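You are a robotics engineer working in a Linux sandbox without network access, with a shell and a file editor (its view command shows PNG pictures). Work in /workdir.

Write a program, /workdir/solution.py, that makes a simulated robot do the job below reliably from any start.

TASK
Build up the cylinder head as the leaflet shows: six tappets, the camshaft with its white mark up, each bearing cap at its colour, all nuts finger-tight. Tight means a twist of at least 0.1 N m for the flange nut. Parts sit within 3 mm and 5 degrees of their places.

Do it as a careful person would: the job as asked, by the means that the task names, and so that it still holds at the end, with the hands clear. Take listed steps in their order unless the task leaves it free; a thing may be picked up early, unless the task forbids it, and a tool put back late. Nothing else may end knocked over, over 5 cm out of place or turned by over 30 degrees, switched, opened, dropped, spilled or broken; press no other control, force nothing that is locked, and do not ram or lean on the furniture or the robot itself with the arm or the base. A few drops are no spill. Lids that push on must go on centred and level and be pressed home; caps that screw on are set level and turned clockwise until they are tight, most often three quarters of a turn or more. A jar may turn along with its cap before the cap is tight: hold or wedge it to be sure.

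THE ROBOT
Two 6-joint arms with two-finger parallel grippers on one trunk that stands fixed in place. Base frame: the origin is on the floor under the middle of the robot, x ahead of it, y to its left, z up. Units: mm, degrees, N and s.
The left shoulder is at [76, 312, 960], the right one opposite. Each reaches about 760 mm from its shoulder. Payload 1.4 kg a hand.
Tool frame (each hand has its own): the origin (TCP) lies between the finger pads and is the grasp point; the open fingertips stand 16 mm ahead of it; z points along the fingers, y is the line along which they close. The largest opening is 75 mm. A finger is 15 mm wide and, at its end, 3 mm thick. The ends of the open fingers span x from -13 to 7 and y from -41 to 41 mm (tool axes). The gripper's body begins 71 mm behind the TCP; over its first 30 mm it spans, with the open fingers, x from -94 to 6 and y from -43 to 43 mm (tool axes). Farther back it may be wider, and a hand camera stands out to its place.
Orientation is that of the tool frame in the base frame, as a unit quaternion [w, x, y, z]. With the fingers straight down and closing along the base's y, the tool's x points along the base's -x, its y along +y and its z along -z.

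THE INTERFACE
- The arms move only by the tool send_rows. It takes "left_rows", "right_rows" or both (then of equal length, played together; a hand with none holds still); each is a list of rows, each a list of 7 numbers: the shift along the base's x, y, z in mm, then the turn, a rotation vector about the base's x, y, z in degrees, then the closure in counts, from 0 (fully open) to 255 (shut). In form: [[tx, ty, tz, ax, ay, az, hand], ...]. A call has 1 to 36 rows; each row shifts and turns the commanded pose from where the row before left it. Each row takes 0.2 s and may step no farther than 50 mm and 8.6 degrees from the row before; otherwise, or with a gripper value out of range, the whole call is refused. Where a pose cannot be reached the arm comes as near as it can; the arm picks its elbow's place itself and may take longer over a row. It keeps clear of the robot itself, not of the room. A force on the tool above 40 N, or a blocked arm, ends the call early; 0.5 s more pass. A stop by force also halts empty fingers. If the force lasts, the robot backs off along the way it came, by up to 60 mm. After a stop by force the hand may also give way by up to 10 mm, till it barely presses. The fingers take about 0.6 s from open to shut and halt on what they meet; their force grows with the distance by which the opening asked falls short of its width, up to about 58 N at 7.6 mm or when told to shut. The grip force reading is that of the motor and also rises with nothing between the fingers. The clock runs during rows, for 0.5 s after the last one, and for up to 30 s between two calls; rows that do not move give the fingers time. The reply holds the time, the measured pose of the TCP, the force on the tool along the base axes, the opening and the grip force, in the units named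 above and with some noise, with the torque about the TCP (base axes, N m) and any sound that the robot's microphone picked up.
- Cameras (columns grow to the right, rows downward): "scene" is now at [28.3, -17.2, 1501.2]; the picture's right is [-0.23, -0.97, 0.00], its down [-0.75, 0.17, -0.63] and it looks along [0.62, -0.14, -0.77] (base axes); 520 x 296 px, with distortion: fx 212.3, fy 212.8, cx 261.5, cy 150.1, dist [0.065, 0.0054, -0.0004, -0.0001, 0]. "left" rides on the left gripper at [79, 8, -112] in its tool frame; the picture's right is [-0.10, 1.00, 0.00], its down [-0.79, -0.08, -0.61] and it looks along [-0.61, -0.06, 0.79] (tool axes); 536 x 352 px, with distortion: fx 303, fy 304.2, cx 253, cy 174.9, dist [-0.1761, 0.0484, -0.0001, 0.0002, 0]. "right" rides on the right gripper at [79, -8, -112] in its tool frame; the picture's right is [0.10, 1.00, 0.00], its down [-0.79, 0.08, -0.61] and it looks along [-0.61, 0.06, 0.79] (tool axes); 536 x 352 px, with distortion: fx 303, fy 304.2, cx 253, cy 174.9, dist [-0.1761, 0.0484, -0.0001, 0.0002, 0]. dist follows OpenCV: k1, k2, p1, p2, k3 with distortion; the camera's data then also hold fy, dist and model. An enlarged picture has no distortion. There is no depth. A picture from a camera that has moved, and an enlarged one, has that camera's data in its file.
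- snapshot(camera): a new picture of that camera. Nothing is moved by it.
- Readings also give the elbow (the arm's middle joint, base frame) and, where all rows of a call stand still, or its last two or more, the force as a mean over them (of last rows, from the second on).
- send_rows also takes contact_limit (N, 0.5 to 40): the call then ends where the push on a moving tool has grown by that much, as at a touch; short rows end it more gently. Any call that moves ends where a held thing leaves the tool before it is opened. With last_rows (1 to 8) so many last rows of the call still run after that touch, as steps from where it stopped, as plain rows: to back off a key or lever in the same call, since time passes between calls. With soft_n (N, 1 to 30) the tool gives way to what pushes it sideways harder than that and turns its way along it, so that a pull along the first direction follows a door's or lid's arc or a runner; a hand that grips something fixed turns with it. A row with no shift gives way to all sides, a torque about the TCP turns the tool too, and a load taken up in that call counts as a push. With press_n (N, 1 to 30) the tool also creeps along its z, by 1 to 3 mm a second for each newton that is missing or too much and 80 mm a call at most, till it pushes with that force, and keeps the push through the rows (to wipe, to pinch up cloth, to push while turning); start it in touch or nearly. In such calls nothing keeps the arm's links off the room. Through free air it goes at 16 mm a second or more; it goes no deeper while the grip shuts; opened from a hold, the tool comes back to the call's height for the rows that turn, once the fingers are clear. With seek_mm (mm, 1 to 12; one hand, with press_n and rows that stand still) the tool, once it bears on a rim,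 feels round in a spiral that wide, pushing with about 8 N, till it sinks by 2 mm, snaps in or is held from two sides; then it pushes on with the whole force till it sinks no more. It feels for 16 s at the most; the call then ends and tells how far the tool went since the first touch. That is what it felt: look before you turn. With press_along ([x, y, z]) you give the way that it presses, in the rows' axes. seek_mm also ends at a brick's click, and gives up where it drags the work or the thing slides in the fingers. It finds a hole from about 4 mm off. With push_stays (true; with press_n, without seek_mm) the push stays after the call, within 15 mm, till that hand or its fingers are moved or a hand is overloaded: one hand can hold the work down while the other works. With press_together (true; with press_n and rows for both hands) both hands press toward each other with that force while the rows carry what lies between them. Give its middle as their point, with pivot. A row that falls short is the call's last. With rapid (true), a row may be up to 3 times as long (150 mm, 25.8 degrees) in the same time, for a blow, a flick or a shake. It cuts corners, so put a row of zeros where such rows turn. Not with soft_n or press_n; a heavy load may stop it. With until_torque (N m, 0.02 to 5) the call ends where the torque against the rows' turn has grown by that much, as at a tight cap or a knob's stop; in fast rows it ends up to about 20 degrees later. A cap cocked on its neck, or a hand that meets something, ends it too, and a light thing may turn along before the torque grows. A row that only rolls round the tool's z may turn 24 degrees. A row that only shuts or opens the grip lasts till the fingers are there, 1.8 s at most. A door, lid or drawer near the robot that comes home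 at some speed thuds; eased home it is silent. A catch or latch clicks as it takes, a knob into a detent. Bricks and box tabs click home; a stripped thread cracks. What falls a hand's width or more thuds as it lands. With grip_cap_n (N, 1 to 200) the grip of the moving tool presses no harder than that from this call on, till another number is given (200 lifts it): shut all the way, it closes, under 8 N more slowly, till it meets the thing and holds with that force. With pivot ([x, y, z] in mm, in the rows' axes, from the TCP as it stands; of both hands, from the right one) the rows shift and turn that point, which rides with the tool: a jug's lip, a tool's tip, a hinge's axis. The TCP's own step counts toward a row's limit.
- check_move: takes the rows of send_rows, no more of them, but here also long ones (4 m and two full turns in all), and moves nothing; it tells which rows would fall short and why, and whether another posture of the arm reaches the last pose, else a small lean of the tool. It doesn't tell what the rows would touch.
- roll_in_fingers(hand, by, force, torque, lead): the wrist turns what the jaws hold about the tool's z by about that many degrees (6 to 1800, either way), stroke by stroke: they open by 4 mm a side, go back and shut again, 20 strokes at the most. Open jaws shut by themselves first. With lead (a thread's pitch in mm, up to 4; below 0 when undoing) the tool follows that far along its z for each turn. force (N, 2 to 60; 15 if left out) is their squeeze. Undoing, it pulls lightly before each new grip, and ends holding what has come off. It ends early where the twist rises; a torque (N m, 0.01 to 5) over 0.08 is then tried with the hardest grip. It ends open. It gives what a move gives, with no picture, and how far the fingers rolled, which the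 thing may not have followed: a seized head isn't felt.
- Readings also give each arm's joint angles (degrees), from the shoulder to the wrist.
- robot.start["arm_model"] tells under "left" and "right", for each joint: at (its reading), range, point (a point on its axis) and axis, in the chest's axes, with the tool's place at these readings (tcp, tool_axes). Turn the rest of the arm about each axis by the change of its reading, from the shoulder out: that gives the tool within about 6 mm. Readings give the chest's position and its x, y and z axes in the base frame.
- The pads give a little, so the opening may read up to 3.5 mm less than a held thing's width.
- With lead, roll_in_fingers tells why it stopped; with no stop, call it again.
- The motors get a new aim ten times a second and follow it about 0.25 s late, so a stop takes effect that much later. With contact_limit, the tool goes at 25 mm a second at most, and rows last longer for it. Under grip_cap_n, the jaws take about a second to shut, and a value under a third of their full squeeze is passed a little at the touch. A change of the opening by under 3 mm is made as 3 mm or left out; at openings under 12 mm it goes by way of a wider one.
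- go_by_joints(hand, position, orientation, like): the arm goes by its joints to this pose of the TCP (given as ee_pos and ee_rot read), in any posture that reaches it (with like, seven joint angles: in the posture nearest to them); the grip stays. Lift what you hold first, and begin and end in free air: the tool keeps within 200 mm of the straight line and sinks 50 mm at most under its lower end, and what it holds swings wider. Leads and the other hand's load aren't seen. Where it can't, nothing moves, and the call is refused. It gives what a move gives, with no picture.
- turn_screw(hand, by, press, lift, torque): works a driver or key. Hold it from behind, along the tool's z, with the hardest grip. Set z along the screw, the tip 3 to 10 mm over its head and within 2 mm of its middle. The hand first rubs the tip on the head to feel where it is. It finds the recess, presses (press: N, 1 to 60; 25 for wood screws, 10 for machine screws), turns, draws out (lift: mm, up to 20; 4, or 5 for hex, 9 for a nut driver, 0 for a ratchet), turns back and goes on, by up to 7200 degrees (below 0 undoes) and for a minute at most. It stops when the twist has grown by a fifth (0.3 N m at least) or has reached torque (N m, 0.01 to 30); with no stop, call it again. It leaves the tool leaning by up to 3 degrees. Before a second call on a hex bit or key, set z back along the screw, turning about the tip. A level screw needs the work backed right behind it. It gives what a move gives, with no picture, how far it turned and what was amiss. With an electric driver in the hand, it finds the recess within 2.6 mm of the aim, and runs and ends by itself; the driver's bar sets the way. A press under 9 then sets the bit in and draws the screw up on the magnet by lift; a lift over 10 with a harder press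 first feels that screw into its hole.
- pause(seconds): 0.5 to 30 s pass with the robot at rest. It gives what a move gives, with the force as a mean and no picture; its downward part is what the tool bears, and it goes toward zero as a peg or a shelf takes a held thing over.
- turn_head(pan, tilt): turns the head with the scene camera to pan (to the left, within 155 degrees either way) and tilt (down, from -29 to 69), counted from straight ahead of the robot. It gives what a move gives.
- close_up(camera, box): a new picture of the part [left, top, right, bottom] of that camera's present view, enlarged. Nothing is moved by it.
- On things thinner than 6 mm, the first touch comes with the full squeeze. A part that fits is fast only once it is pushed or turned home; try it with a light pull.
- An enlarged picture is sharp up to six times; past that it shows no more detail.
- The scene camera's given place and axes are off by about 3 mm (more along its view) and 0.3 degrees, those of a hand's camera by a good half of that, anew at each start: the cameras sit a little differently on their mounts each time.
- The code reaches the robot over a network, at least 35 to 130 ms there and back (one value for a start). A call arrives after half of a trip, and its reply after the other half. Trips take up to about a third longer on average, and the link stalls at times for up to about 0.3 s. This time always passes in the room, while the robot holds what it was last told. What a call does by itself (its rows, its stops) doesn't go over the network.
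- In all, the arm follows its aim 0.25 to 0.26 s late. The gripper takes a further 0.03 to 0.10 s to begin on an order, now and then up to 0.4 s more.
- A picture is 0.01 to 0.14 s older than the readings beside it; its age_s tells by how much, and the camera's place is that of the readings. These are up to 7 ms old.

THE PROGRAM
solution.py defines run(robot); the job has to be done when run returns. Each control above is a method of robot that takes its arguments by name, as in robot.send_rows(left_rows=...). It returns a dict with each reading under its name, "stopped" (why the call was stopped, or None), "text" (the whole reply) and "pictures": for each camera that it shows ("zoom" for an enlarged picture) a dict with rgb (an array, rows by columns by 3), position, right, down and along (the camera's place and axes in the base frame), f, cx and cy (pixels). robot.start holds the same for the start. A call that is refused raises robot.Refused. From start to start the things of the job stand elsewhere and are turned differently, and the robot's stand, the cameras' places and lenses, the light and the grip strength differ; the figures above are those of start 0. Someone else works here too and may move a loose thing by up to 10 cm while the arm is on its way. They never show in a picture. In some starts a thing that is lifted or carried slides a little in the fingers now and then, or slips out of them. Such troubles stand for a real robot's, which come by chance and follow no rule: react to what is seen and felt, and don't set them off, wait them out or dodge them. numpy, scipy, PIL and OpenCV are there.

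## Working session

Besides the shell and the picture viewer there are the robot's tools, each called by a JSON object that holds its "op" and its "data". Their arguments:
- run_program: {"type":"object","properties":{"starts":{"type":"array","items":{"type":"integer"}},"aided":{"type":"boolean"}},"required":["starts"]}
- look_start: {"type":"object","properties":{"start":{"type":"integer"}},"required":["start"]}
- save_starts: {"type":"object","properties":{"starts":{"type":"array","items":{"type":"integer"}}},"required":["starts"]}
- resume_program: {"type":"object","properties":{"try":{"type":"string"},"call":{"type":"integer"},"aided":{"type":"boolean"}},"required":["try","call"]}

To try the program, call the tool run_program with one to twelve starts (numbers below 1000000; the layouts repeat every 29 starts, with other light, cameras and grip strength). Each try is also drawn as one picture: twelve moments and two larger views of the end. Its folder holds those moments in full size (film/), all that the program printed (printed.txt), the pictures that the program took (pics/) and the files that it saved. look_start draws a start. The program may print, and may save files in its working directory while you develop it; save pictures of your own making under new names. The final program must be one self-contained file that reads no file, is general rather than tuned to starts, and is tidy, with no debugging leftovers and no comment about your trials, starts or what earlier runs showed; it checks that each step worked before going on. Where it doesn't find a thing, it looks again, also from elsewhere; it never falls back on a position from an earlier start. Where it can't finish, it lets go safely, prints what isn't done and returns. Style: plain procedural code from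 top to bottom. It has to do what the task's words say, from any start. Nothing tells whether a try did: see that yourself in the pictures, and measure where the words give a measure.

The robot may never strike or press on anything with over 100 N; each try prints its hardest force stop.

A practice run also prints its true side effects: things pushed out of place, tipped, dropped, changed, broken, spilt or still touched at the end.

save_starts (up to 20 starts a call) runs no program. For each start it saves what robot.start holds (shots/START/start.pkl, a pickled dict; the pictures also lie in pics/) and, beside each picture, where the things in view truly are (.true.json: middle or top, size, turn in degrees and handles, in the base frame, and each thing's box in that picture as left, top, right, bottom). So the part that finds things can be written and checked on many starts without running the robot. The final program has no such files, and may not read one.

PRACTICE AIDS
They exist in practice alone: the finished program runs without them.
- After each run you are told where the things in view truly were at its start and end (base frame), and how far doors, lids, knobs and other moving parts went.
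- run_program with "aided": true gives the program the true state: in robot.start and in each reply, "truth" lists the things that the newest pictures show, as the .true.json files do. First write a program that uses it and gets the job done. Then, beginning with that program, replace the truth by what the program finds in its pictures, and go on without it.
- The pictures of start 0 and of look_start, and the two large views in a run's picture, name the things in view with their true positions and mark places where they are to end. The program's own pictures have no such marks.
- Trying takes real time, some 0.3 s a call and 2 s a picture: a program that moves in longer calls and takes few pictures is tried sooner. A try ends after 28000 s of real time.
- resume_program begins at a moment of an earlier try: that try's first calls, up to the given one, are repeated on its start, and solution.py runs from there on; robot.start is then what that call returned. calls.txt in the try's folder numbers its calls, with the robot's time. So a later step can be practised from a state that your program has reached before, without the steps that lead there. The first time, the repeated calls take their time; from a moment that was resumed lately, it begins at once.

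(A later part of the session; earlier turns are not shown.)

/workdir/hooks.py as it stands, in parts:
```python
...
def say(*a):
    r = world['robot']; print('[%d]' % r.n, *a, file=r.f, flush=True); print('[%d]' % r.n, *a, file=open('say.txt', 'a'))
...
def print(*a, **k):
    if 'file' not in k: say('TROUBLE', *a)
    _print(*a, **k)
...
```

```bash
cd /workdir && cat src/7_handle.py && cat tmp/r.py && cat ed.py && cat mkres.py
```

```text
# ---------------------------------------------------------------- taking and placing

def held_pose(hand):
    return tool_pose(hand) @ arms[hand]['held']


def tool_for(hand, T, height=0):
    """The tool pose that brings the held part to pose T, or that high over it."""
    return shift(0, 0, height) @ T @ inv(arms[hand]['held'])


def views_of(hand, part, T, width):
    if part['kind'] == 'camshaft':
        return [take(hand, middle(part['kind'], T), width + 40), take(hand)]
    return [take(hand, middle(part['kind'], T), width)]


def look_at(hand, part, within):
    """Finds a loose part again with the hand's camera, or the head if that hides it. Tells whether it lies as it was thought to."""
    kind, start = part['kind'], part['pose']
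    if start[2, 3] < -40 and behind_head(middle(kind, start) - (0, 0, 5), camera_pose(hand)[:3, 3]):
        sight_head(hand, [take(hand)], within)
        return True
    views = views_of(hand, part, start, 70 + 2 * within)
    ahead = [(other, inv(views[0]['pose']) @ other['pose']) for other in world['parts'] if other['state'] == 'loose']
    for other, T in ahead:
        if 30 < T[2, 3] < (inv(views[0]['pose']) @ start)[2, 3] - 15 and other['kind'] != 'camshaft':
            bar(views[0], *bulk(other))
    doubt = spread(within, within, 3, 1, 1, KINDS[kind]['askew'] if stands(part) else 8, about=start)
    doubt += spread(0, 0, 0, 0, 3 * (kind == 'camshaft'), 20 * (kind == 'nut') + 0.01)
    T, _, support = find(views, KINDS[kind]['model'], start, doubt, within, turns_of(kind))
    if within > 5 and kind != 'camshaft':
        other, better = lie_of(kind, views[0], (*middle(kind, start)[:2], floor_of(kind, start)), within)
        T, support = (other, better) if better > support + 0.06 else (T, support)
    if support < 0.32:
        raise Trouble('the %s is not where it was' % part['name'])
    if within > 5 and kind == 'tappet':
        T = end_for_end(views[0], T, start)
    part['pose'] = T @ spin(2, -heading(inv(start) @ T) * (kind in ROUND))
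    return np.linalg.norm(step_between(start, part['pose'])[3:]) < 16


def look_at_load(hand, views, doubt):
    """Measures how the part sits in the fingers, if it shows."""
    arm = arms[hand]
    kind, start = arm['part']['kind'], views[0]['tool'] @ arm['held']
    twist = {'tappet': 0.01, 'nut': 15}.get(kind, doubt)
    T, _, support = find([dict(view, barred=0 * view['barred']) for view in views], KINDS[kind]['model'], start,
                         spread(*[doubt] * 5, twist), 2 + 2 * doubt, turns_of(kind) if kind == 'nut' else (np.eye(4),), blurs=(3, 2, 1.3, 1))
    arm['load_seen'] = support > 0.3
    if arm['load_seen']:
        arm['held'] = inv(views[0]['tool']) @ T @ spin(2, -heading(inv(start) @ T) * (kind in ROUND))
    return support


def look_at_work(hand, within=0, doubt=0.7):
    """Sights the part in the fingers, and the head round it; that is searched for `within` so many mm."""
    arm = arms[hand]
    part = arm['part']
    views = views_of(hand, part, shift(0, 0, -6) @ held_pose(hand), 100)
    look_at_load(hand, views, doubt)
    if within and len(views) == 1:
        views.append(take(hand))
    for view, hull in itertools.product(views, hulls(part['kind'], 1)):
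        blot(view, apply(held_pose(hand), hull))
    return sight_head(hand, views[::-1], within)


def pick(hand, part, turn, grip):
    """Takes a part, unless it turns out to lie otherwise than was thought.

    `grip` is the tool's pose in the part's frame once that is turned by `turn`."""
    arm, (width, opening) = arms[hand], width_of(part['kind'], grip)

    def goal():
        return part['pose'] @ turn @ grip

    world['failures'].append((hand, goal()))
    travel(hand, over(hand, goal(), 30), opening)
    if not look_at(hand, part, 15):
        world['failures'].pop()
        return False
    for height in (21, 0) if opening < width + 14 else (0,):
        for _ in range(3):
            line(hand, shift(0, 0, height) @ goal(), 6)
            look_at(hand, part, 3)
            if settle(hand, shift(0, 0, height) @ goal(), (1.8, 1.8, 1.5, 2.5, 2.5, 5), PADS, tries=4) < 1.9:
                break
        else:
            raise Trouble('the fingers do not get round the %s' % part['name'])
    if abs(set_fingers(hand, 0, KINDS[part['kind']]['squeeze']) - width) > 5:
        raise Trouble('the fingers have missed the %s' % part['name'])
    world['failures'].pop()
    arm['held'] = shift((apply(inv(tool_pose(hand)) @ goal(), PADS) - PADS) * (1, 0, 1)) @ inv(grip)
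    arm['load_at'] = middle(part['kind'], arm['held'])
    part.update(state='held', pose=part['pose'] @ turn)
    hold(hand, part)
    lift(hand)
    look_at_load(hand, views_of(hand, part, held_pose(hand), 70), 1.5)
    return True


def let_go(hand, gap):
    """Takes the strain off the arm, opens the fingers and draws them up."""
    arm = arms[hand]
    part = arm['part']
    part.update(pose=held_pose(hand), state='loose')
    hold(hand, None)
    rest = resting(hand, arm['q'])
    send(hand, [(rest, 0)] * 3 + [(rest, gap)] * 3)
    lift(hand)


def put_down(hand, spots):
    """Sets the held part down on one of the spots."""
    arm = arms[hand]
    part, goal = arm['part'], landing(hand, spots)
    level = TABLE if goal is not part['pose'] else goal[2, 3]
    travel(hand, over(hand, tool_for(hand, goal), 25))
    look_at_load(hand, views_of(hand, part, held_pose(hand), 70), 2)
    line(hand, tool_for(hand, goal, -4), 4, free=False, rest=2)
    let_go(hand, width_of(part['kind'], inv(arm['held']))[1])
    part['moves'] = part.get('moves', 0) + 1
    if lean(goal) < 40:
        part['pose'] = shift(*part['pose'][:2, 3], level) @ spin(2, heading(part['pose']))


def align(hand, goal):
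    """Brings the held part to where the shoulder alone would lower it onto the pose `goal`. Tells whether it is about there."""
    arm = arms[hand]
    slack, hover = (KINDS[arm['part']['kind']][key] for key in ('slack', 'hover'))
    for _ in range(4):
        settle(hand, tool_for(hand, goal), slack, arm['held'][:3, 3], hover, 4)
        look_at_work(hand)
        miss = np.linalg.norm((miss_at(hand, tool_for(hand, goal), arm['held'][:3, 3], True)[0] + (0, 0, hover, 0, 0, 0)) / slack)
        if not 1.4 < miss < 9:
            break
    return miss < 3


def land(hand, point, height):
    """Lowers a point of the tool toward a height by the shoulder alone; the other joints stay stuck."""
    arm = arms[hand]
    change = np.eye(6)[1] * (height - apply(tool_pose(hand), point)[2]) / jacobian(hand, arm['q'], point)[2, 1]
    follow(hand, [arm['q'] + change * k / 4 for k in range(1, 5)], free=False, rest=2)


def work_in(hand, T, point, first, last, sway=(1, 1)):
    """Bears down toward tool pose T and pushes a point of the tool round in a widening circle.

    `first` and `last` give the sideways and the downward force at the start and at the end."""
    arm, q = arms[hand], joints_for(hand, T)
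    centre = resting(hand, q) + np.eye(6)[1] * (arm['lead'][1, 1] - arm['lead'][0, 1]) / 2
    pushes = [(sway[0] * side * np.cos(k), sway[1] * side * np.sin(k), -down) for k, (side, down) in enumerate(np.linspace(first, last, 19))]
    send(hand, [(centre + lead_for(hand, q, push, point), arm['asked']) for push in pushes + [(0, 0, -last[1])] * 2])


def attitude_for(hand, mouth):
    """The pose in which the part, as it is now held, best starts into its place, and how deep it can be guided."""
    arm = arms[hand]
    ways = [(inv(arm['held']), sink, cost) for sink, cost in SINKS[arm['part']['kind']] + ((-2, 30),)]
    costs, turns = grip_costs(hand, arm['part'], mouth, 'fit', ways)
    if not np.isfinite(costs.min()):
        raise Trouble('the %s sits askew in the fingers' % arm['part']['name'])
    return mouth @ turns[costs.argmin()], ways[costs.argmin()][1]


def carry_over(hand, mouth):
    """Carries the held part over its place till it and the head are both plainly seen. Returns its attitude."""
    arm = arms[hand]
    for doubt in (2, 2, 4, 6):
        goal, sink = attitude_for(hand, mouth)
        before = arm['held']
        travel(hand, over(hand, tool_for(hand, goal), 35))
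        if look_at_work(hand, 18, doubt) > 0.4 and arm['load_seen'] and np.abs(step_between(before, arm['held'])).max() < 4:
            return goal, sink
    world['failures'].append((hand, tool_for(hand, goal)))
    raise Trouble('the %s is not plainly seen over its place' % arm['part']['name'])


def insert(hand, mouth):
    """Guides the held part into its place from the pose `mouth` on, and lets it go."""
    arm = arms[hand]
    name, kind = arm['part']['name'], KINDS[arm['part']['kind']]

    def has_entered(depth):
        off = held_pose(hand) - mouth
        return lean(held_pose(hand)) < 10 and -off[2, 3] > (depth if np.linalg.norm(off[:2, 3]) < 1.3 else max(depth, 3.5))

    for tries_left in (3, 2, 1, 0):
        goal, sink = carry_over(hand, mouth)
        depth = max(3, min(sink, 6))
        world['failures'].append((hand, tool_for(hand, goal)))
        line(hand, tool_for(hand, goal, kind['hover'] + 6), 5)
        if look_at_work(hand, 8) > 0.4 and align(hand, goal):
            land(hand, arm['held'][:3, 3], mouth[2, 3] - depth - 1)
            look_at_work(hand)
            for forces in (((0.8, 0.5), (1.5, 2.5)), ((1.4, 1.5), (2.2, 4))):
                if not has_entered(depth - 1.5):
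                    work_in(hand, tool_for(hand, goal, -depth), arm['held'][:3, 3], *forces, kind['sway'])
                    look_at_work(hand)
            if has_entered(min(sink - 1, 2) if tries_left else -3):
                break
        lift(hand)
    else:
        raise Trouble('the %s does not go in' % name)
    world['failures'].pop()
    if mouth[2, 3] - held_pose(hand)[2, 3] < sink - 5:
        line(hand, tool_for(hand, goal, -sink), 4, free=False)
    let_go(hand, kind['width'] + (12 if name == 'camshaft' else 6))


def press_home(part, force):
    """Presses with shut fingers on a part that has stuck on its way down."""
    kind = KINDS[part['kind']]
    top, proud = shift(*part['place'], kind['seat'] + kind['solids'][0][6]), part['pose'][2, 3] - kind['seat']
    ways = np.array([top @ spin(2, np.arange(0, 360, 10)) @ pinch(-1, tilt) for tilt in TILTS])
    costs = {hand: pose_costs(hand, ways, 0, obstacles(part), 2, 30) + np.abs(TILTS)[:, None] / 10 for hand in HANDS}
    hand = min(HANDS, key=lambda hand: costs[hand].min())
    if not np.isfinite(costs[hand].min()):
        raise Trouble('no hand can press on the %s' % part['name'])
    T = ways.reshape(-1, 4, 4)[costs[hand].argmin()]
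    clear_for(hand)
    travel(hand, over(hand, T, proud + 35), 0)
    find_head_again(hand)
    line(hand, shift(0, 0, proud + 14) @ T, 5)
    sight_head(hand, [take(hand)], 8)
    settle(hand, shift(0, 0, proud) @ T, (2, 2, 4, 6, 6, 15), PADS, 8, 4)
    land(hand, PADS, apply(T, PADS)[2] + proud - 2)
    work_in(hand, T, PADS, (0.3 * force, 0.6 * force), (0.5 * force, force))
    lift(hand)
from tmp.feas import *
only=os.environ.get('K'); seeds=range(*map(int,os.environ.get('E','0,1').split(',')))
for s in map(int,sys.argv[1:]):
  for seed in seeds:
    setup(s); t0=time.time(); out=''
    rng=np.random.default_rng(seed+100*s)
    for h,a in arms.items():
        b=world['base']; world['base']=np.eye(4); m,c=first_errors(h); world['base']=b
        a['errors']=rng.multivariate_normal(m,c) if seed else m
        if seed in (1,2):
            a['errors']=m+c[3]/c[3,3]*(6 if seed==1 else -float(os.environ.get("O",6)))
    for kind,places in (('tappet',[(0,y) for y in BORES]),('camshaft',[(0,0)]),('cap',[(0,80),(0,0),(0,-80)]),('nut',[(x,y) for y in (0,80,-80) for x in (24,-24)])):
      out+=' '+kind[:3]+':'
      for pl in places:
        m=shift(*pl,KINDS[kind]['mouth']); o=' '
        ps=[p for p in world['parts'] if p['kind']==kind and p['state']=='loose']
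        if only and kind not in only:
            if ps: ps[0].update(state='fitted',pose=shift(*pl,KINDS[kind]['seat']),place=pl)
            continue
        for k in range(4):
          if not ps: o+='none'; break
          hid=[p for p in ps if p['pose'][0,3]>95 and abs(p['pose'][1,3])<100 or (kind=='tappet' and p.get('moves'))]; ps=hid or ps
          cost,*r=route(ps,m)
          if cost==np.inf: o+='FAIL%s'%[(*p['pose'][:2,3].round().tolist(),round(heading(p['pose']))) for p in ps]; p=ps[0]; p.update(pose=free_spots(p)[0],moves=1) if kind!='camshaft' else 0; continue
          p,h,turn,g,spots=r
          q=joints_for(h,p['pose']@turn@g)[2]
          o+='%s%d'%(h[0],tilt_of(g))+('[q%d]'%q if q<45 else '')+('R%d'%width_of(kind,g)[0] if spots and len(spots)==len(free_spots(p)) else '')
          if not spots:
            arms[h].update(part=p,held=inv(g)); T,sink=attitude_for(h,m); arms[h]['part']=None
            c=grip_costs(h,p,m,'fit',[(g,sink,0)])[0][0]
            o+='@%d'%heading(T)+('s%d'%sink if sink!=SINKS[kind][0][0] else '')+('(%d q%d)'%(c,joints_for(h,T@g)[2]) if c>10 else '')
            p.update(state='fitted',pose=shift(*pl,KINDS[kind]['seat']),place=pl); break
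          arms[h].update(part=p,held=inv(g)); p['state']='held'; T=landing(h,spots); arms[h]['part']=None
          p.update(pose=T if lean(T)>40 else shift(*T[:2,3],TABLE)@spin(2,heading(T)),moves=p.get('moves',0)+1,state='loose'); o+='>'
        if kind=='nut' and p['state']=='fitted':
            try: r=stroke_for(p); o+='/%d'%(r[2]-r[3])
            except Trouble as e: o+='/FAIL'
        out+=o
    print(s,HEADS[s],'e',seed,out,'%.0fs'%(time.time()-t0),flush=True)
import re
def sub(f,a,b):
    f='/workdir/'+f; s=open(f).read(); assert s.count(a)==1,(f,a,s.count(a)); open(f,'w').write(s.replace(a,b))
def func(f,name,new):
    f='/workdir/'+f; s=open(f).read(); i=s.index('def %s('%name); m=re.compile(r'\n\n\n(?=\S)|\n*\Z').search(s,i)
    open(f,'w').write(s[:i]+new.strip('\n')+s[m.start():] if new else s[:i]+s[m.end():])
# mkres.py RUN_startS state step [steps]: experiment that goes on from a moment with both arms parked
import sys
run,st,k=sys.argv[1:4]; n=int(sys.argv[4]) if len(sys.argv)>4 else 1
open('/workdir/exp_t.py','w').write('''
def run(robot):
    load(robot, '/workdir/runs/%s/states/%04d.pkl')
    world['failures'] = []
    for h in HANDS: arms[h]['aim'] = parked(h)
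    note(robot.pause(seconds=0.5))
    v = pickle.load(open('/workdir/runs/%s/my/%04d.pkl', 'rb')); v['rgb'] = v['rgb'].astype('f4') / 255
    v.update(smooth=cv2.GaussianBlur(np.sqrt(v['rgb']), (0, 0), .7), barred=np.zeros(v['rgb'].shape[:2], 'u1'))
    queue, real, _bring = [v], view_of_head, bring
    globals()['view_of_head'] = lambda: queue.pop() if queue else real()
    skip = [%s]
    globals()['bring'] = lambda *a: skip.pop() if skip else _bring(*a)
    try:
        for name, place in STEPS[%s:%s + %d]: install(name, place)
    except Trouble as e: print('Giving up', e); make_safe()
'''%(run,int(st),run,int(st)+1,'0'*('skip' in sys.argv),k,k,n))
```

```bash
cd /workdir && cat src/1_kin.py && cat hooks.py && cat lg.py && cat dig.py
```

```text
"""Builds up the cylinder head: six tappets, the camshaft, three bearing caps, six nuts.

Places are given in the head's frame: origin in the middle of its deck, z up, y toward
the red bearing. A pose is a 4x4 matrix. Units are mm and degrees.
"""
import itertools
from collections import Counter

import cv2
import numpy as np
from scipy.spatial.transform import Rotation

HANDS = {'left': 1, 'right': -1}
TABLE, PLATE = -88.0, -82.0
LOW = np.array([-148, -88, 22, -88, 2, -118.0])
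HIGH = np.array([173, 118, 175, 88, 178, 118.0])
OPEN = 75.0

world = {}
arms = {hand: {} for hand in HANDS}


class Trouble(Exception):
    """A step did not work out."""


# ---------------------------------------------------------------- poses

def shift(x, y=None, z=None):
    T = np.eye(4)
    T[:3, 3] = x if y is None else (x, y, z)
    return T


def spin(axis, degrees):
    """Turn about a coordinate axis; an array of angles gives an array of poses."""
    a = np.radians(degrees)
    i, j = (axis + 1) % 3, (axis + 2) % 3
    T = np.zeros(np.shape(a) + (4, 4))
    T[..., axis, axis] = T[..., 3, 3] = 1
    T[..., i, i] = T[..., j, j] = np.cos(a)
    T[..., j, i] = np.sin(a)
    T[..., i, j] = -np.sin(a)
    return T


def pose(six):
    """Pose from a shift and a rotation vector."""
    T = shift(six[:3])
    T[:3, :3] = cv2.Rodrigues(np.radians(np.array(six[3:], float)))[0]
    return T


def six(T):
    """Shift and rotation vector of a pose."""
    return np.r_[T[:3, 3], Rotation.from_matrix(T[:3, :3]).as_rotvec(degrees=True)]


def step_between(A, B):
    """Shift and turn from pose A to pose B, along the outer frame's axes."""
    return np.r_[B[:3, 3] - A[:3, 3], six(B @ inv(A))[3:]]


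def inv(T):
    return np.linalg.inv(T)


def apply(T, points):
    return np.asarray(points, float) @ np.swapaxes(T[..., :3, :3], -1, -2) + (
        T[..., None, :3, 3] if np.ndim(points) > 1 else T[..., :3, 3])


def heading(T):
    return np.degrees(np.arctan2(T[1, 0], T[0, 0]))


def lean(T):
    """How far a pose's z axis is from upright."""
    return np.degrees(np.arccos(np.clip(T[..., 2, 2], -1, 1)))


def wrap(degrees, period=360):
    return (degrees + period / 2) % period - period / 2


def reach(azimuth, tilt):
    """Tool orientation: fingers down, then tilted toward the azimuth; they close level."""
    return spin(2, azimuth) @ spin(1, 180 - np.asarray(tilt, float))


# ---------------------------------------------------------------- kinematics

def frames(hand, q):
    """Poses of the six joints and the tool in the base frame."""
    s, q = HANDS[hand], np.asarray(q, float)
    chain = (((60, 300 * s, 960), 2, -s * q[..., 0]), ((20, 0, 0), 1, q[..., 1]),
             ((0, 0, 264), 1, q[..., 2]), ((-60, 0, 245), 1, q[..., 3]),
             ((0, 0, 74), 0, s * (90 - q[..., 4])), ((0, 0, 35.3), 2, -s * q[..., 5]))
    T, out = np.eye(4), []
    for offset, axis, angle in chain:
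        T = T @ shift(offset) @ spin(axis, angle)
        out.append(T)
    return np.stack(out + [T @ shift(44, 0, 131)], -3)


def forward(hand, q):
    return frames(hand, q)[..., 6, :, :]


def inverse(hand, T):
    """Joint angles for tool poses in the base frame; NaN where the arm is too short."""
    s = HANDS[hand]
    wrist = apply(T, (-44, 0, -166.3)) - (60, 300 * s, 960)
    yaw = np.degrees(np.arctan2(wrist[..., 1], wrist[..., 0]))
    M = spin(2, -yaw) @ T
    pitch = np.arctan2(M[..., 0, 2], M[..., 2, 2]) % (2 * np.pi)
    r = np.hypot(wrist[..., 0], wrist[..., 1]) - 20 - 74 * np.sin(pitch)
    z = wrist[..., 2] - 74 * np.cos(pitch)
    upper, fore, crank = 264, np.hypot(60, 245), np.arctan2(60, 245)
    with np.errstate(invalid='ignore'):
        bend = np.arccos((r * r + z * z - upper ** 2 - fore ** 2) / (2 * upper * fore))
    shoulder = np.arctan2(r, z) - np.arctan2(fore * np.sin(bend), upper + fore * np.cos(bend))
    return np.degrees(np.stack([
        -s * np.radians(yaw), shoulder, bend + crank, pitch - shoulder - bend - crank,
        np.pi / 2 + s * np.arcsin(np.clip(M[..., 1, 2], -1, 1)),
        -s * np.arctan2(M[..., 1, 0], M[..., 1, 1])], -1))


def joint_axes(hand, F):
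    s = HANDS[hand]
    return np.stack([sign * F[..., j, :3, axis] for j, (axis, sign) in
                     enumerate(((2, -s), (1, 1), (1, 1), (1, 1), (0, -s), (2, -s)))], -2)


def jacobian(hand, q, point=(0, 0, 0)):
    """Shift of a point of the tool, and the tool's turn, per degree of each joint."""
    F = frames(hand, q)
    axes = joint_axes(hand, F)
    return np.vstack([np.radians(np.cross(axes, apply(F[6], point) - F[:6, :3, 3]).T), axes.T])


def gravity_torques(hand, q, load):
    """Rough torque (N m) of the arm's weight and a load (kg) on each joint."""
    F = frames(hand, q)
    at = F[..., :3, 3]
    masses = (((at[..., 1, :] + at[..., 2, :]) / 2, 1.2, 1), ((at[..., 2, :] + at[..., 3, :]) / 2, 1.0, 2),
              (at[..., 4, :], 0.5, 3), (apply(F[..., 6, :, :], (-40, 0, -110)), 1.0, 5), (at[..., 6, :], load, 5))
    moment = sum(np.cross(centre[..., None, :] - at[..., :6, :], (0, 0, -0.00981 * kg))
                 * (np.arange(6) <= last)[:, None] for centre, kg, last in masses)
    return (moment * joint_axes(hand, F)).sum(-1)


# ---------------------------------------------------------------- where the hand truly is
# The motors' readings are off. Each arm has a vector of errors, which every sight of
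# the head refines: joint offsets, joint give per N m, the base's place, the camera's
# mount, and small joint offsets that hold only near the present posture.

ERROR_MEAN = np.r_[0, -0.5, -0.7, 0, 0, 0, 0, 0.075, 0.14, 0.3, 0.5, 0.5, 0, 0, 0, 0, -0.4, 0, np.zeros(12)]
ERROR_SPREAD = np.r_[0.8, 1, 1, 3, 2, 3, 0.01, 0.03, 0.04, 0.15, 0.3, 0.3, [25] * 3, [0.4] * 3,
                     [0.4] * 3, [0.25] * 3, 0.06, 0.06, 0.08, 0.1, 0.1, 0.1]
LOCAL = slice(24, 30)


def joint_errors(hand, q, errors):
    return errors[:6] + errors[LOCAL] + errors[6:12] * gravity_torques(hand, q, arms[hand]['load'])


def base_pose(errors):
    return world['base'] @ shift(0, 0, 960) @ pose(errors[12:18]) @ shift(0, 0, -960)


def tool_pose(hand, q=None, errors=None):
    """True pose of the tool for these motor angles (the present ones if left out)."""
    q = arms[hand]['q'] if q is None else q
    errors = arms[hand]['errors'] if errors is None else errors
    return base_pose(errors) @ forward(hand, q + joint_errors(hand, q, errors))


def first_errors(hand):
    """An arm's errors before any sight, and their covariance: with the tool hanging over the table they nearly cancel."""
    q, doubt = inverse(hand, shift(420, 300 * HANDS[hand], 880) @ reach(0, 0)), np.diag(ERROR_SPREAD ** 2)
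    off, *probes = [(tool_pose(hand, q, ERROR_MEAN + d) - forward(hand, q))[:3, 3] for d in 0.01 * np.eye(31, 30, -1)]
    J = (probes - off).T / 0.01
    gain = doubt @ J.T @ inv(J @ doubt @ J.T + 4 ** 2 * np.eye(3))
    return ERROR_MEAN - gain @ off, doubt - gain @ J @ doubt


def camera_pose(hand, errors=None):
    errors = arms[hand]['errors'] if errors is None else errors
    return tool_pose(hand, None, errors) @ pose(errors[18:24]) @ arms[hand]['mount']


def joints_for(hand, T):
    """Motor angles that truly bring the tool to the pose (or poses) T."""
    errors = arms[hand]['errors']
    q = inverse(hand, inv(base_pose(errors)) @ T)
    return q - joint_errors(hand, q - joint_errors(hand, q, errors), errors)


def joint_room(q):
    """Degrees to the nearest joint limit; negative where there is no such posture."""
    return np.nan_to_num(np.minimum(q - LOW, HIGH - q).min(-1), nan=-99)


# ======== development hooks
import os, pickle, time
np.set_printoptions(precision=2, suppress=True, linewidth=200)
class Logged:
    def __init__(s, r): s.r = r; s.start = r.start; s.Refused = r.Refused; s.n = 0; s.last = r.start; s.f = open('log.txt', 'w'); s.t0 = time.time()
    def __getattr__(s, name):
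        def call(**k):
            r = getattr(s.r, name)(**k); s.n += 1
            if 'left_ee_pos' in r: s.last = r
            s.reply = r
            brief = {a: (len(b) if a.endswith('rows') and not a.startswith('last') else b) for a, b in k.items()}
            hs = [h for h in HANDS if h + '_rows' in k or k.get('hand') == h]
            extra = [l for l in r['text'].split('\n') if not l.startswith(('time', 'left', 'right', 'chest', 'head'))]
            print(s.n, name, brief, 't', r.get('time'), *[(r.get(h + '_ee_pos'), r.get(h + '_wrist_force'), r.get(h + '_torque'), r.get(h + '_finger_gap'), r.get(h + '_grip_force'), [round(x) for x in r.get(h + '_joint angles', [])]) for h in hs], extra if name != 'close_up' else '', file=s.f, flush=True)
            return r
        return call
def say(*a):
    r = world['robot']; print('[%d]' % r.n, *a, file=r.f, flush=True); print('[%d]' % r.n, *a, file=open('say.txt', 'a'))
_take = take
def take(camera, around=None, width=None):
    v = _take(camera, around, width); v['n'] = world['robot'].n
    os.makedirs('my', exist_ok=True)
    pickle.dump(dict({a: b for a, b in v.items() if a not in ('smooth', 'rgb', 'barred')}, rgb=(v['rgb'] * 255 + .5).astype('u1'), barred=np.packbits(v['barred']), tag=world.get('tag'), read=camera_in_base(world['robot'].reply['pictures']['zoom']), q=arms.get(camera, {}).get('q'), fitted=list(world.get('fitted', []))), open('my/%04d.pkl' % v['n'], 'wb'))
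    return v
def traced(name, show):
    f = globals()[name]
    def g(*a, **k):
        world['tag'] = name; t0 = time.process_time(); r = f(*a, **k); say(name, *show(r, *a), *['cpu %.0f' % (time.process_time() - t0)] * (time.process_time() - t0 > 3)); return r
    globals()[name] = g
def hp(h):
    if not arms[h]['part']: return tool_pose(h)[:3, 3]
    T = held_pose(h); return six(T @ spin(2, -heading(T) if arms[h]['part']['kind'] in ROUND else -180 * (abs(heading(T)) > 90)))
def tilt_of(T): return round(np.degrees(np.arctan2(-T[2, 0], -T[2, 2])))
def lead_now(h): return np.linalg.norm((forward(h, arms[h]['aim']) - forward(h, arms[h]['read']))[:3, 3])
_find = find
def find(*a, **k):
    r = _find(*a, **k); world['support'] = r[2]; return r
traced('look_at', lambda r, h, p, w: (r, round(world['support'], 2), middle(p['kind'], p['pose']), 'lean', round(lean(p['pose']))))
traced('lie_of', lambda r, k, v, at, w: (k, v['n'], np.round(at), round(r[1], 2), r[0] is not None and round(lean(r[0]))))
traced('find_fallen', lambda r, n, g: (n, len(g), [(round(float(x[0]), 3), x[1].round().tolist()) for x in sorted(g, key=lambda x: -x[0])[:4]], [middle(p['kind'], p['pose']).round() for p in world['parts'][-1:]]))
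traced('landing', lambda r, h, s: (r[:3, 3], 'lean', round(lean(r)), 'tilt', tilt_of(spin(2, -heading(tool_for(h, r) @ spin(1, 180))) @ tool_for(h, r))))
traced('look_at_work', lambda r, h, *a: (round(r, 2), hp(h)))
traced('look_at_load', lambda r, h, *a: (round(r, 2), arms[h]['held'][:3, 3]))
traced('settle', lambda r, h, *a: (round(r, 2), hp(h)))
traced('land', lambda r, h, *a: (hp(h), arms[h]['aim'] - arms[h]['q']))
traced('work_in', lambda r, h, *a: (hp(h), arms[h]['aim'] - arms[h]['q']))
traced('set_fingers', lambda r, h, *a: (r,))
traced('pick', lambda r, h, *a: (r and six(inv(arms[h]['held'])),))
traced('align', lambda r, *a: (r,))
traced('let_go', lambda r, h, *a: ())
traced('put_down', lambda r, h, *a: ())
traced('press_home', lambda r, p, f: (f,))
traced('nut_height', lambda r, *a: (round(r, 1),))
traced('find_fingers', lambda r, h: (r, six(arms[h]['mount'])))
traced('find_head', lambda r: (six(inv(world['base'])),))
traced('newly_at', lambda r, *a: (None if r is None else six(r['pose']),))
traced('vantage', lambda r, s: (s, r[0], r[0] and six(tool_pose(*r))))
traced('recognise', lambda r, *a: ({k: [p['pose'][:2, 3].round().astype(int).tolist() for p in world['parts'] if p['kind'] == k and p['state'] == 'loose'] for k in KINDS}, 'leaflet' in world['fixtures'] and six(world['fixtures']['leaflet'][0])[[0, 1, 5]].round()))
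def show_plan(r, ps, m=np.eye(4)):
    if r[0] == np.inf: return ('none',)
    c, *r = r
    G = r[0]['pose'] @ r[2] @ r[3]; az = np.degrees(np.arctan2(-G[0, 1], G[1, 1]))
    return ('=====', r[0]['name'], r[0]['pose'][:2, 3].round(), *['lean %d' % lean(r[0]['pose'])] * (not stands(r[0])), '->', m[:2, 3], r[1], 'az', round(az), 'tilt', tilt_of(spin(2, -az) @ G), 'via', r[4][0][:2, 3].round() if r[4] else None, 'cost %.0f' % c)
traced('route', show_plan)
_rescue = rescue
def rescue(ps):
    r = _rescue(ps)
    if ps: say('route', *show_plan(r, ps), 'RESCUE')
    return r
traced('attitude_for', lambda r, h, m: ('az', round(heading(r[0])), 'sink', r[1]))
traced('stroke_for', lambda r, p: ('=====', r[0], tilt_of(r[1]), int(r[2]), int(r[3])))
_nudge = nudge
def nudge(h, change):
    q = arms[h]['q']; _nudge(h, change); say('nudge', change, arms[h]['q'] - q)
_send = send
def send(h, commands, **k):
    heavy = arms[h]['load'] > HEAVY
    try: _send(h, commands, **k)
    finally:
        if heavy: say('lead', round(np.linalg.norm((forward(h, commands[-1][0]) - forward(h, arms[h]['read']))[:3, 3])), commands[-1][0] - arms[h]['read'])
_print = print
def print(*a, **k):
    if 'file' not in k: say('TROUBLE', *a)
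    _print(*a, **k)
_wake = wake
def wake(robot): _wake(Logged(robot))
_install = install
def install(name, place):
    os.makedirs('states', exist_ok=True); n = world['robot'].n
    pickle.dump(({k: v for k, v in world.items() if k not in ('robot', 'first views')}, arms), open('states/%04d.pkl' % n, 'wb')); say('STEP', name, place, world['robot'].last.get('time'))
    _install(name, place)
def load(robot, path):
    w, a = pickle.load(open(path, 'rb')); world.update(w, robot=Logged(robot))
    for h in HANDS: arms[h].update(a[h])
_sight = sight_head
def sight_head(h, views, within=0):
    e0, d0, t0 = arms[h]['errors'].copy(), arms[h]['doubt'].copy(), tool_pose(h)
    r = _sight(h, views, within); de = arms[h]['errors'] - e0
    say('sight', h, within, round(r, 2), step_between(t0, tool_pose(h)).round(1), 'chi', round(de @ inv(d0) @ de, 1), 'q', arms[h]['q'].round())
    return r
import sys,glob,re
run=glob.glob('runs/%s*'%sys.argv[1])[0]; a,b=int(sys.argv[2]),int(sys.argv[3]); calls=len(sys.argv)>4
for l in open(run+'/log.txt'):
    m=re.match(r'\[?(\d+)',l)
    if m and a<=int(m.group(1))<=b and 'close_up' not in l and (calls or l[0]=='['):
        print(re.sub(r'\s+',' ',l).replace('[ ','[').replace('send_rows ','').replace("'",'').replace(', ',' ').replace('look_at_',''))
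import sys,glob,re
for run in sorted(glob.glob('runs/%s*'%sys.argv[1])):
    print('#',run); line=''; ins=[]
    def flush():
        global line,ins
        if ins: line+=' | nut z '+' '.join(ins) if len(ins)>1 else ' | '+ins[0]
        if line: print(re.sub(r'\s+',' ',line).replace('[ ','[').replace('np.float64',''))
        line='';ins=[]
    nut=False
    for l in open(run+'/say.txt'):
        w=l.split(); 
        if len(w)<2 or not l.startswith('['): continue
        k=w[1]
        if k in('route','stroke_for'): flush(); nut=k=='stroke_for'; line=w[0]+' '+' '.join(w[3:]).replace(' via None','')
        elif k=='attitude_for': line+=' >az%s s%s '%(w[3],w[5])
        elif k=='land': line+='L'
        elif k=='work_in': line+='w'
        elif k=='put_down': line+=' D'
        elif k=='press_home': line+=' P'
        elif k=='vantage': line+=' V'
        elif k=='nut_height': ins.append(w[2])
        elif k=='newly_at' and w[2]=='None': line+=' | None'
        elif k=='newly_at':
            v=[float(x) for x in re.findall(r'-?\d+\.?\d*(?:e-?\d+)?',l.split('newly_at')[1])]
            line+=' | z%.1f'%v[2]+(' %s'%[round(x,1) for x in v] if 'camshaft' in line else '')
        elif k in('TROUBLE','NOTE'): line+=' !!'+w[0]+' '.join(w[2:])[:110]
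    flush()
```

```bash
cd /workdir && cat > tmp/ts.py <<'E'
import sys,glob,re,numpy as np
for run in sorted(glob.glob('runs/%s*'%sys.argv[1])):
    print('#',run); cur=None
    def flush():
        if cur and cur['s']: print(cur['h'],'q3',cur['q3'],'strokes',len(cur['s']),'nudged',sum(n>0 for n,_ in cur['s']),' '.join('%d:%.1f'%x for x in cur['s'] if x[0])[:150], cur.get('t',''))
    n=0
    for l in open(run+'/say.txt'):
        w=l.split()
        if len(w)<2 or l[0]!='[': continue
        if w[1]=='stroke_for': flush(); cur=dict(h=w[0]+' '+' '.join(w[3:7]),s=[],q3=None); n=0
        elif w[1] in('route','STEP','newly_at'): flush(); cur=None
        elif cur and w[1]=='nudge': n+=1
        elif cur and w[1]=='settle': cur['s'].append((n,float(w[2]))); n=0
        elif cur and w[1]=='sight': cur['q3']=re.findall(r'-?\d+',l.split(' q ')[1])[2]
        elif cur and w[1]=='TROUBLE': cur['t']=' '.join(w[2:])[:70]
E
N=70 ./py tmp/ts.py 041
```

```text
# runs/041_start145
[712] right 55 52 -7 q3 59 strokes 38 nudged 1 1:0.5 
[852] right 45 55 -5 q3 60 strokes 38 nudged 1 1:0.5 
[986] left 55 20 -25 q3 25 strokes 79 nudged 62 2:1.3 2:5.2 2:1.2 2:2.2 2:1.1 1:0.9 1:0.8 2:2.4 2:4.8 1:5.0 2:8.4 2:1.6 2:1.3 1:4.3 2:2.2 2:2.0 2:3.3 2:1.6 1:5.5 2:5.7 2:1.5 2:4.8 2:8.7 2:2.0 1:10.3 At the nut: the left arm did not get there: out of reach
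[1279] left 55 15 -25 q3 46 strokes 7 nudged 5 1:0.8 2:3.7 2:3.0 1:0.6 2:3.2 
[1353] left 45 20 -20 q3 43 strokes 74 nudged 31 1:0.8 1:0.3 2:2.0 1:0.6 2:0.6 1:0.8 2:1.0 2:1.1 1:0.5 1:0.8 2:0.7 2:0.6 2:1.4 2:2.0 2:1.5 2:1.9 2:2.1 2:2.7 2:2.8 2:4.6 2:2.7 2:0.6 2:4.6 1:6.2 2:3.8  
[1638] right 45 47 -12 q3 53 strokes 38 nudged 3 1:0.7 1:0.7 2:1.7 
[1813] right 45 80 -40 q3 27 strokes 19 nudged 5 2:1.2 1:0.5 2:3.0 2:0.7 2:1.1 At the nut: the right arm did not get there: out of reach
[1884] right 50 77 -42 q3 50 strokes 7 nudged 5 1:0.8 2:3.7 2:0.8 1:6.6 2:7.5 
# runs/041_start146
[543] right 38 82 -37 q3 44 strokes 20 nudged 6 1:0.4 1:0.5 2:1.6 2:1.5 2:1.4 2:1.2 
[648] right 20 85 -35 q3 47 strokes 19 nudged 2 1:0.5 2:1.1 
[745] left 50 25 -25 q3 43 strokes 47 nudged 7 2:1.2 2:2.3 2:2.4 2:2.5 2:3.1 2:3.0 2:1.2 
[914] right 30 30 -30 q3 70 strokes 37 nudged 4 1:0.7 2:0.9 2:0.2 2:0.5 
[1079] right 30 72 -47 q3 51 strokes 20 nudged 2 1:0.7 1:0.6 
[1200] right 10 75 -45 q3 59 strokes 19 nudged 10 2:0.6 1:0.7 1:0.6 1:0.3 2:0.4 1:0.7 1:0.7 1:0.7 1:0.9 2:1.1 
# runs/041_start148
[535] right 45 92 -27 q3 40 strokes 24 nudged 15 2:1.7 2:0.6 2:1.5 2:0.9 2:0.7 2:0.8 1:0.8 2:0.7 2:1.1 1:1.0 2:2.3 2:2.2 2:1.6 2:5.8 2:6.3 While clearing away: the right arm did not get there: out of reach
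[640] left 50 27 -92 q3 47 strokes 6 nudged 5 1:0.8 1:5.5 1:5.6 2:1.9 2:0.8 
[708] left 30 25 -95 q3 39 strokes 19 nudged 3 2:0.8 2:0.9 2:2.8 
[812] left 38 -40 -95 q3 84 strokes 46 nudged 6 1:0.7 2:1.1 1:0.8 2:1.0 1:0.9 1:0.7 
[973] left 10 30 -30 q3 46 strokes 39 nudged 31 1:0.4 2:2.4 2:0.9 1:0.9 1:0.4 2:1.2 2:0.8 1:0.5 2:3.2 1:0.2 2:2.0 1:0.4 2:0.9 1:0.3 1:0.6 2:1.1 2:1.4 1:0.3 2:2.6 2:1.2 1:0.9 2:0.7 1:0.9 2:0.5 1:0.8  
[1162] right 30 85 -35 q3 45 strokes 24 nudged 9 1:0.6 1:0.9 2:1.3 2:0.5 2:1.2 2:2.9 1:0.7 2:3.5 2:0.5 
[1284] right 10 87 -32 q3 48 strokes 21 nudged 15 1:0.7 1:0.7 2:2.6 1:0.5 2:1.1 2:0.3 1:0.6 2:1.1 1:0.3 1:0.6 1:0.3 1:0.2 2:1.4 2:0.7 2:1.3 
# runs/041_start151
# runs/041_start156
[580] right 10 80 -40 q3 61 strokes 20 nudged 6 1:0.7 1:0.6 1:0.6 1:0.6 1:0.7 1:0.2 
[682] right 10 82 -37 q3 80 strokes 20 nudged 3 1:0.5 2:0.4 1:0.7 
[782] right 20 102 42 q3 48 strokes 37 nudged 3 2:0.1 1:1.0 1:0.6 
[918] right 10 132 72 q3 63 strokes 37 nudged 5 1:0.5 1:0.1 1:0.3 1:0.2 1:0.3 
[1060] right 10 70 -50 q3 70 strokes 19 nudged 9 1:0.8 1:0.7 1:0.7 1:0.7 1:0.4 1:0.2 1:0.5 1:0.8 1:0.8 
[1165] right 10 70 -50 q3 88 strokes 20 nudged 0  
# runs/041_start160
[575] right 45 55 -5 q3 62 strokes 39 nudged 2 1:0.5 2:1.8 
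[730] right 45 85 -35 q3 49 strokes 19 nudged 2 1:0.7 2:2.0 
[833] left 50 25 -25 q3 44 strokes 50 nudged 9 2:1.3 2:0.8 2:4.9 2:5.1 2:3.7 2:2.9 2:3.2 2:4.1 1:5.2 
[1017] left 30 15 -30 q3 38 strokes 47 nudged 3 2:1.4 2:1.2 2:2.0 
[1174] right 50 77 -42 q3 44 strokes 19 nudged 1 2:0.8 
[1287] right 30 77 -42 q3 51 strokes 20 nudged 0  
# runs/041_start164
[591] right 45 87 -32 q3 46 strokes 20 nudged 4 1:0.6 1:0.5 1:0.5 2:2.7 
[693] right 20 90 -30 q3 45 strokes 20 nudged 2 2:1.9 2:0.8 
[791] left 38 -40 -90 q3 74 strokes 45 nudged 6 2:1.4 1:1.0 1:0.7 1:0.5 2:1.6 2:0.7 
[956] left 20 30 -30 q3 37 strokes 75 nudged 64 2:0.7 2:2.5 2:5.2 2:2.6 1:0.4 2:2.6 2:4.4 2:5.4 1:5.9 2:5.1 1:6.0 2:6.2 1:5.6 2:5.3 1:6.5 2:5.3 2:5.2 2:5.2 2:6.6 2:6.7 2:6.1 2:6.1 1:6.8 1:7.2 2:6.0  At the nut: the nut does not become tight
[1247] left 20 30 -30 q3 39 strokes 25 nudged 10 2:1.3 2:1.8 1:0.7 2:2.5 2:3.1 2:1.8 2:1.3 1:5.8 2:2.7 2:1.7 
[1377] right 30 80 -40 q3 48 strokes 20 nudged 1 1:0.6 
[1473] right 10 80 -40 q3 53 strokes 20 nudged 6 1:1.0 2:0.3 1:1.0 2:1.6 1:0.8 2:1.3 
# runs/041_start167
```

```bash
cd /workdir && for d in runs/041*; do echo $d $(grep '] lead' $d/say.txt | awk '{print $3}' | tr '\n' ' '); done; cat py; cat tmp/feas.py | head -40
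```

```text
runs/041_start145 48 46 68 67 67 71 92 59 39 33 33 28 59 58 60 60 54 66 65 64 46 32
runs/041_start146 21 20 27 27 33 29 33 40 40 30 16
runs/041_start148 70 47 53 52 47 46 49 51 48 48 47 47 47 42 20
runs/041_start151 59 53 67 67 66 61 61 61 61 61 60 61 54 30
runs/041_start156 14 13 26 26 21 26 29 30 27 27 27 26 26 28 25 26 26 23
runs/041_start160 39 37 67 67 65 64 70 62 62 54 35
runs/041_start164 23 19 63 63 53 53 56 52 52 36 28 19
runs/041_start167 58 50 46 46 48 45 42 43 43 44 46 45 45 41 47 44 44 45 43 43 43 39 16
#!/bin/bash
# ./py script.py [args]: runs with /workdir on the path, output trimmed
cd /workdir; PYTHONPATH=$PYTHONPATH:/workdir python3 "$@" 2>&1 | cut -c1-${C:-260} | head -${N:-70}
from dv import *
import time,sys,os
HEADS=[(625,-50),(525,-100),(475,0),(525,0),(525,50),(575,0),(575,0),(525,-100),(475,-50),(475,-50),(475,0),(475,-150),(525,0),(475,-50),(475,-50),(575,-50),(475,-50),(525,-100),(475,0),(525,-50),(425,-100),(525,100),(525,0),(525,-100),(475,-50),(475,-50),(525,-100),(525,50),(475,-150)]
HID={8:(105,61),13:(126,67),20:(110,34),21:(102,76)}
def startview(s):
    p=pickle.load(open(f'/workdir/shots/{s}/start.pkl','rb'))['pictures']['scene']
    K=np.array([[p['f'],0,p['cx']],[0,p['fy'],p['cy']],[0,0,1]]); K2=np.array([[2*p['f'],0,2*p['cx']],[0,2*p['f'],2*p['cy']],[0,0,1]])
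    m=cv2.initUndistortRectifyMap(K,np.array(p['dist']),None,K2,(1040,592),cv2.CV_32FC1)
    return finish(dict(camera='scene',f=2*p['f'],centre=K2[:2,2],rgb=cv2.remap(np.asarray(p['rgb']),*m,cv2.INTER_CUBIC),pose=world['base']@camera_in_base(p)))
LF=pickle.load(open('tmp/lf.pkl','rb')) if os.path.exists('tmp/lf.pkl') else {}
def setup(s):
    world.update(base=shift(-HEADS[s][0],-HEADS[s][1],-829),parts=[],misses=[],failures=[])
    world['fixtures']={'robot':(world['base'],ROBOT_SOLIDS)}
    if s not in LF:
        lib.take=lambda *a:startview(s); find_leaflet(); LF[s]=world['fixtures'].get('leaflet'); pickle.dump(LF,open('tmp/lf.pkl','wb'))
    world['fixtures']['leaflet']=LF[s] or (shift(170,0,TABLE),LEAFLET_SOLIDS)
    for h,a in arms.items(): a.update(errors=ERROR_MEAN*0,load=0,part=None,mount=shift(79,0,-112))
    for t in truths(s):
        k=[k for k in ('camshaft','tappet','nut','cap') if k in t['name']]
        if k:
            k=k[0]; p=apply(world['base'],t['centre']); world['parts'].append(dict(kind=k,name=k,state='loose',pose=shift(p[0],p[1],TABLE+35*(k=='camshaft'))@spin(2,t['yaw']+{'cap':90,'camshaft':90}.get(k,0))@shift(0,-14*(k=='camshaft'),0)))
            if k=='camshaft': world['fixtures']['cradle']=(shift(*world['parts'][-1]['pose'][:2,3],TABLE)@spin(2,t['yaw']+90),CRADLE_SOLIDS)
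    if sum(p['kind']=='tappet' for p in world['parts'])<6: world['parts'].append(dict(kind='tappet',name='tappet',state='loose',pose=shift(*HID.get(s,(110,55)),TABLE)))
def tilt_of(T): return round(np.degrees(np.arctan2(-T[2,0],-T[2,2])))
if __name__=='__main__':
    for s in range(29):
        setup(s); print(s,HEADS[s],LF[s] and six(LF[s][0])[[0,1,5]].round(),[sum(k in t['name'] for t in truths(s)) for k in KINDS],end=' | ')
        if s%4==3: print()
```

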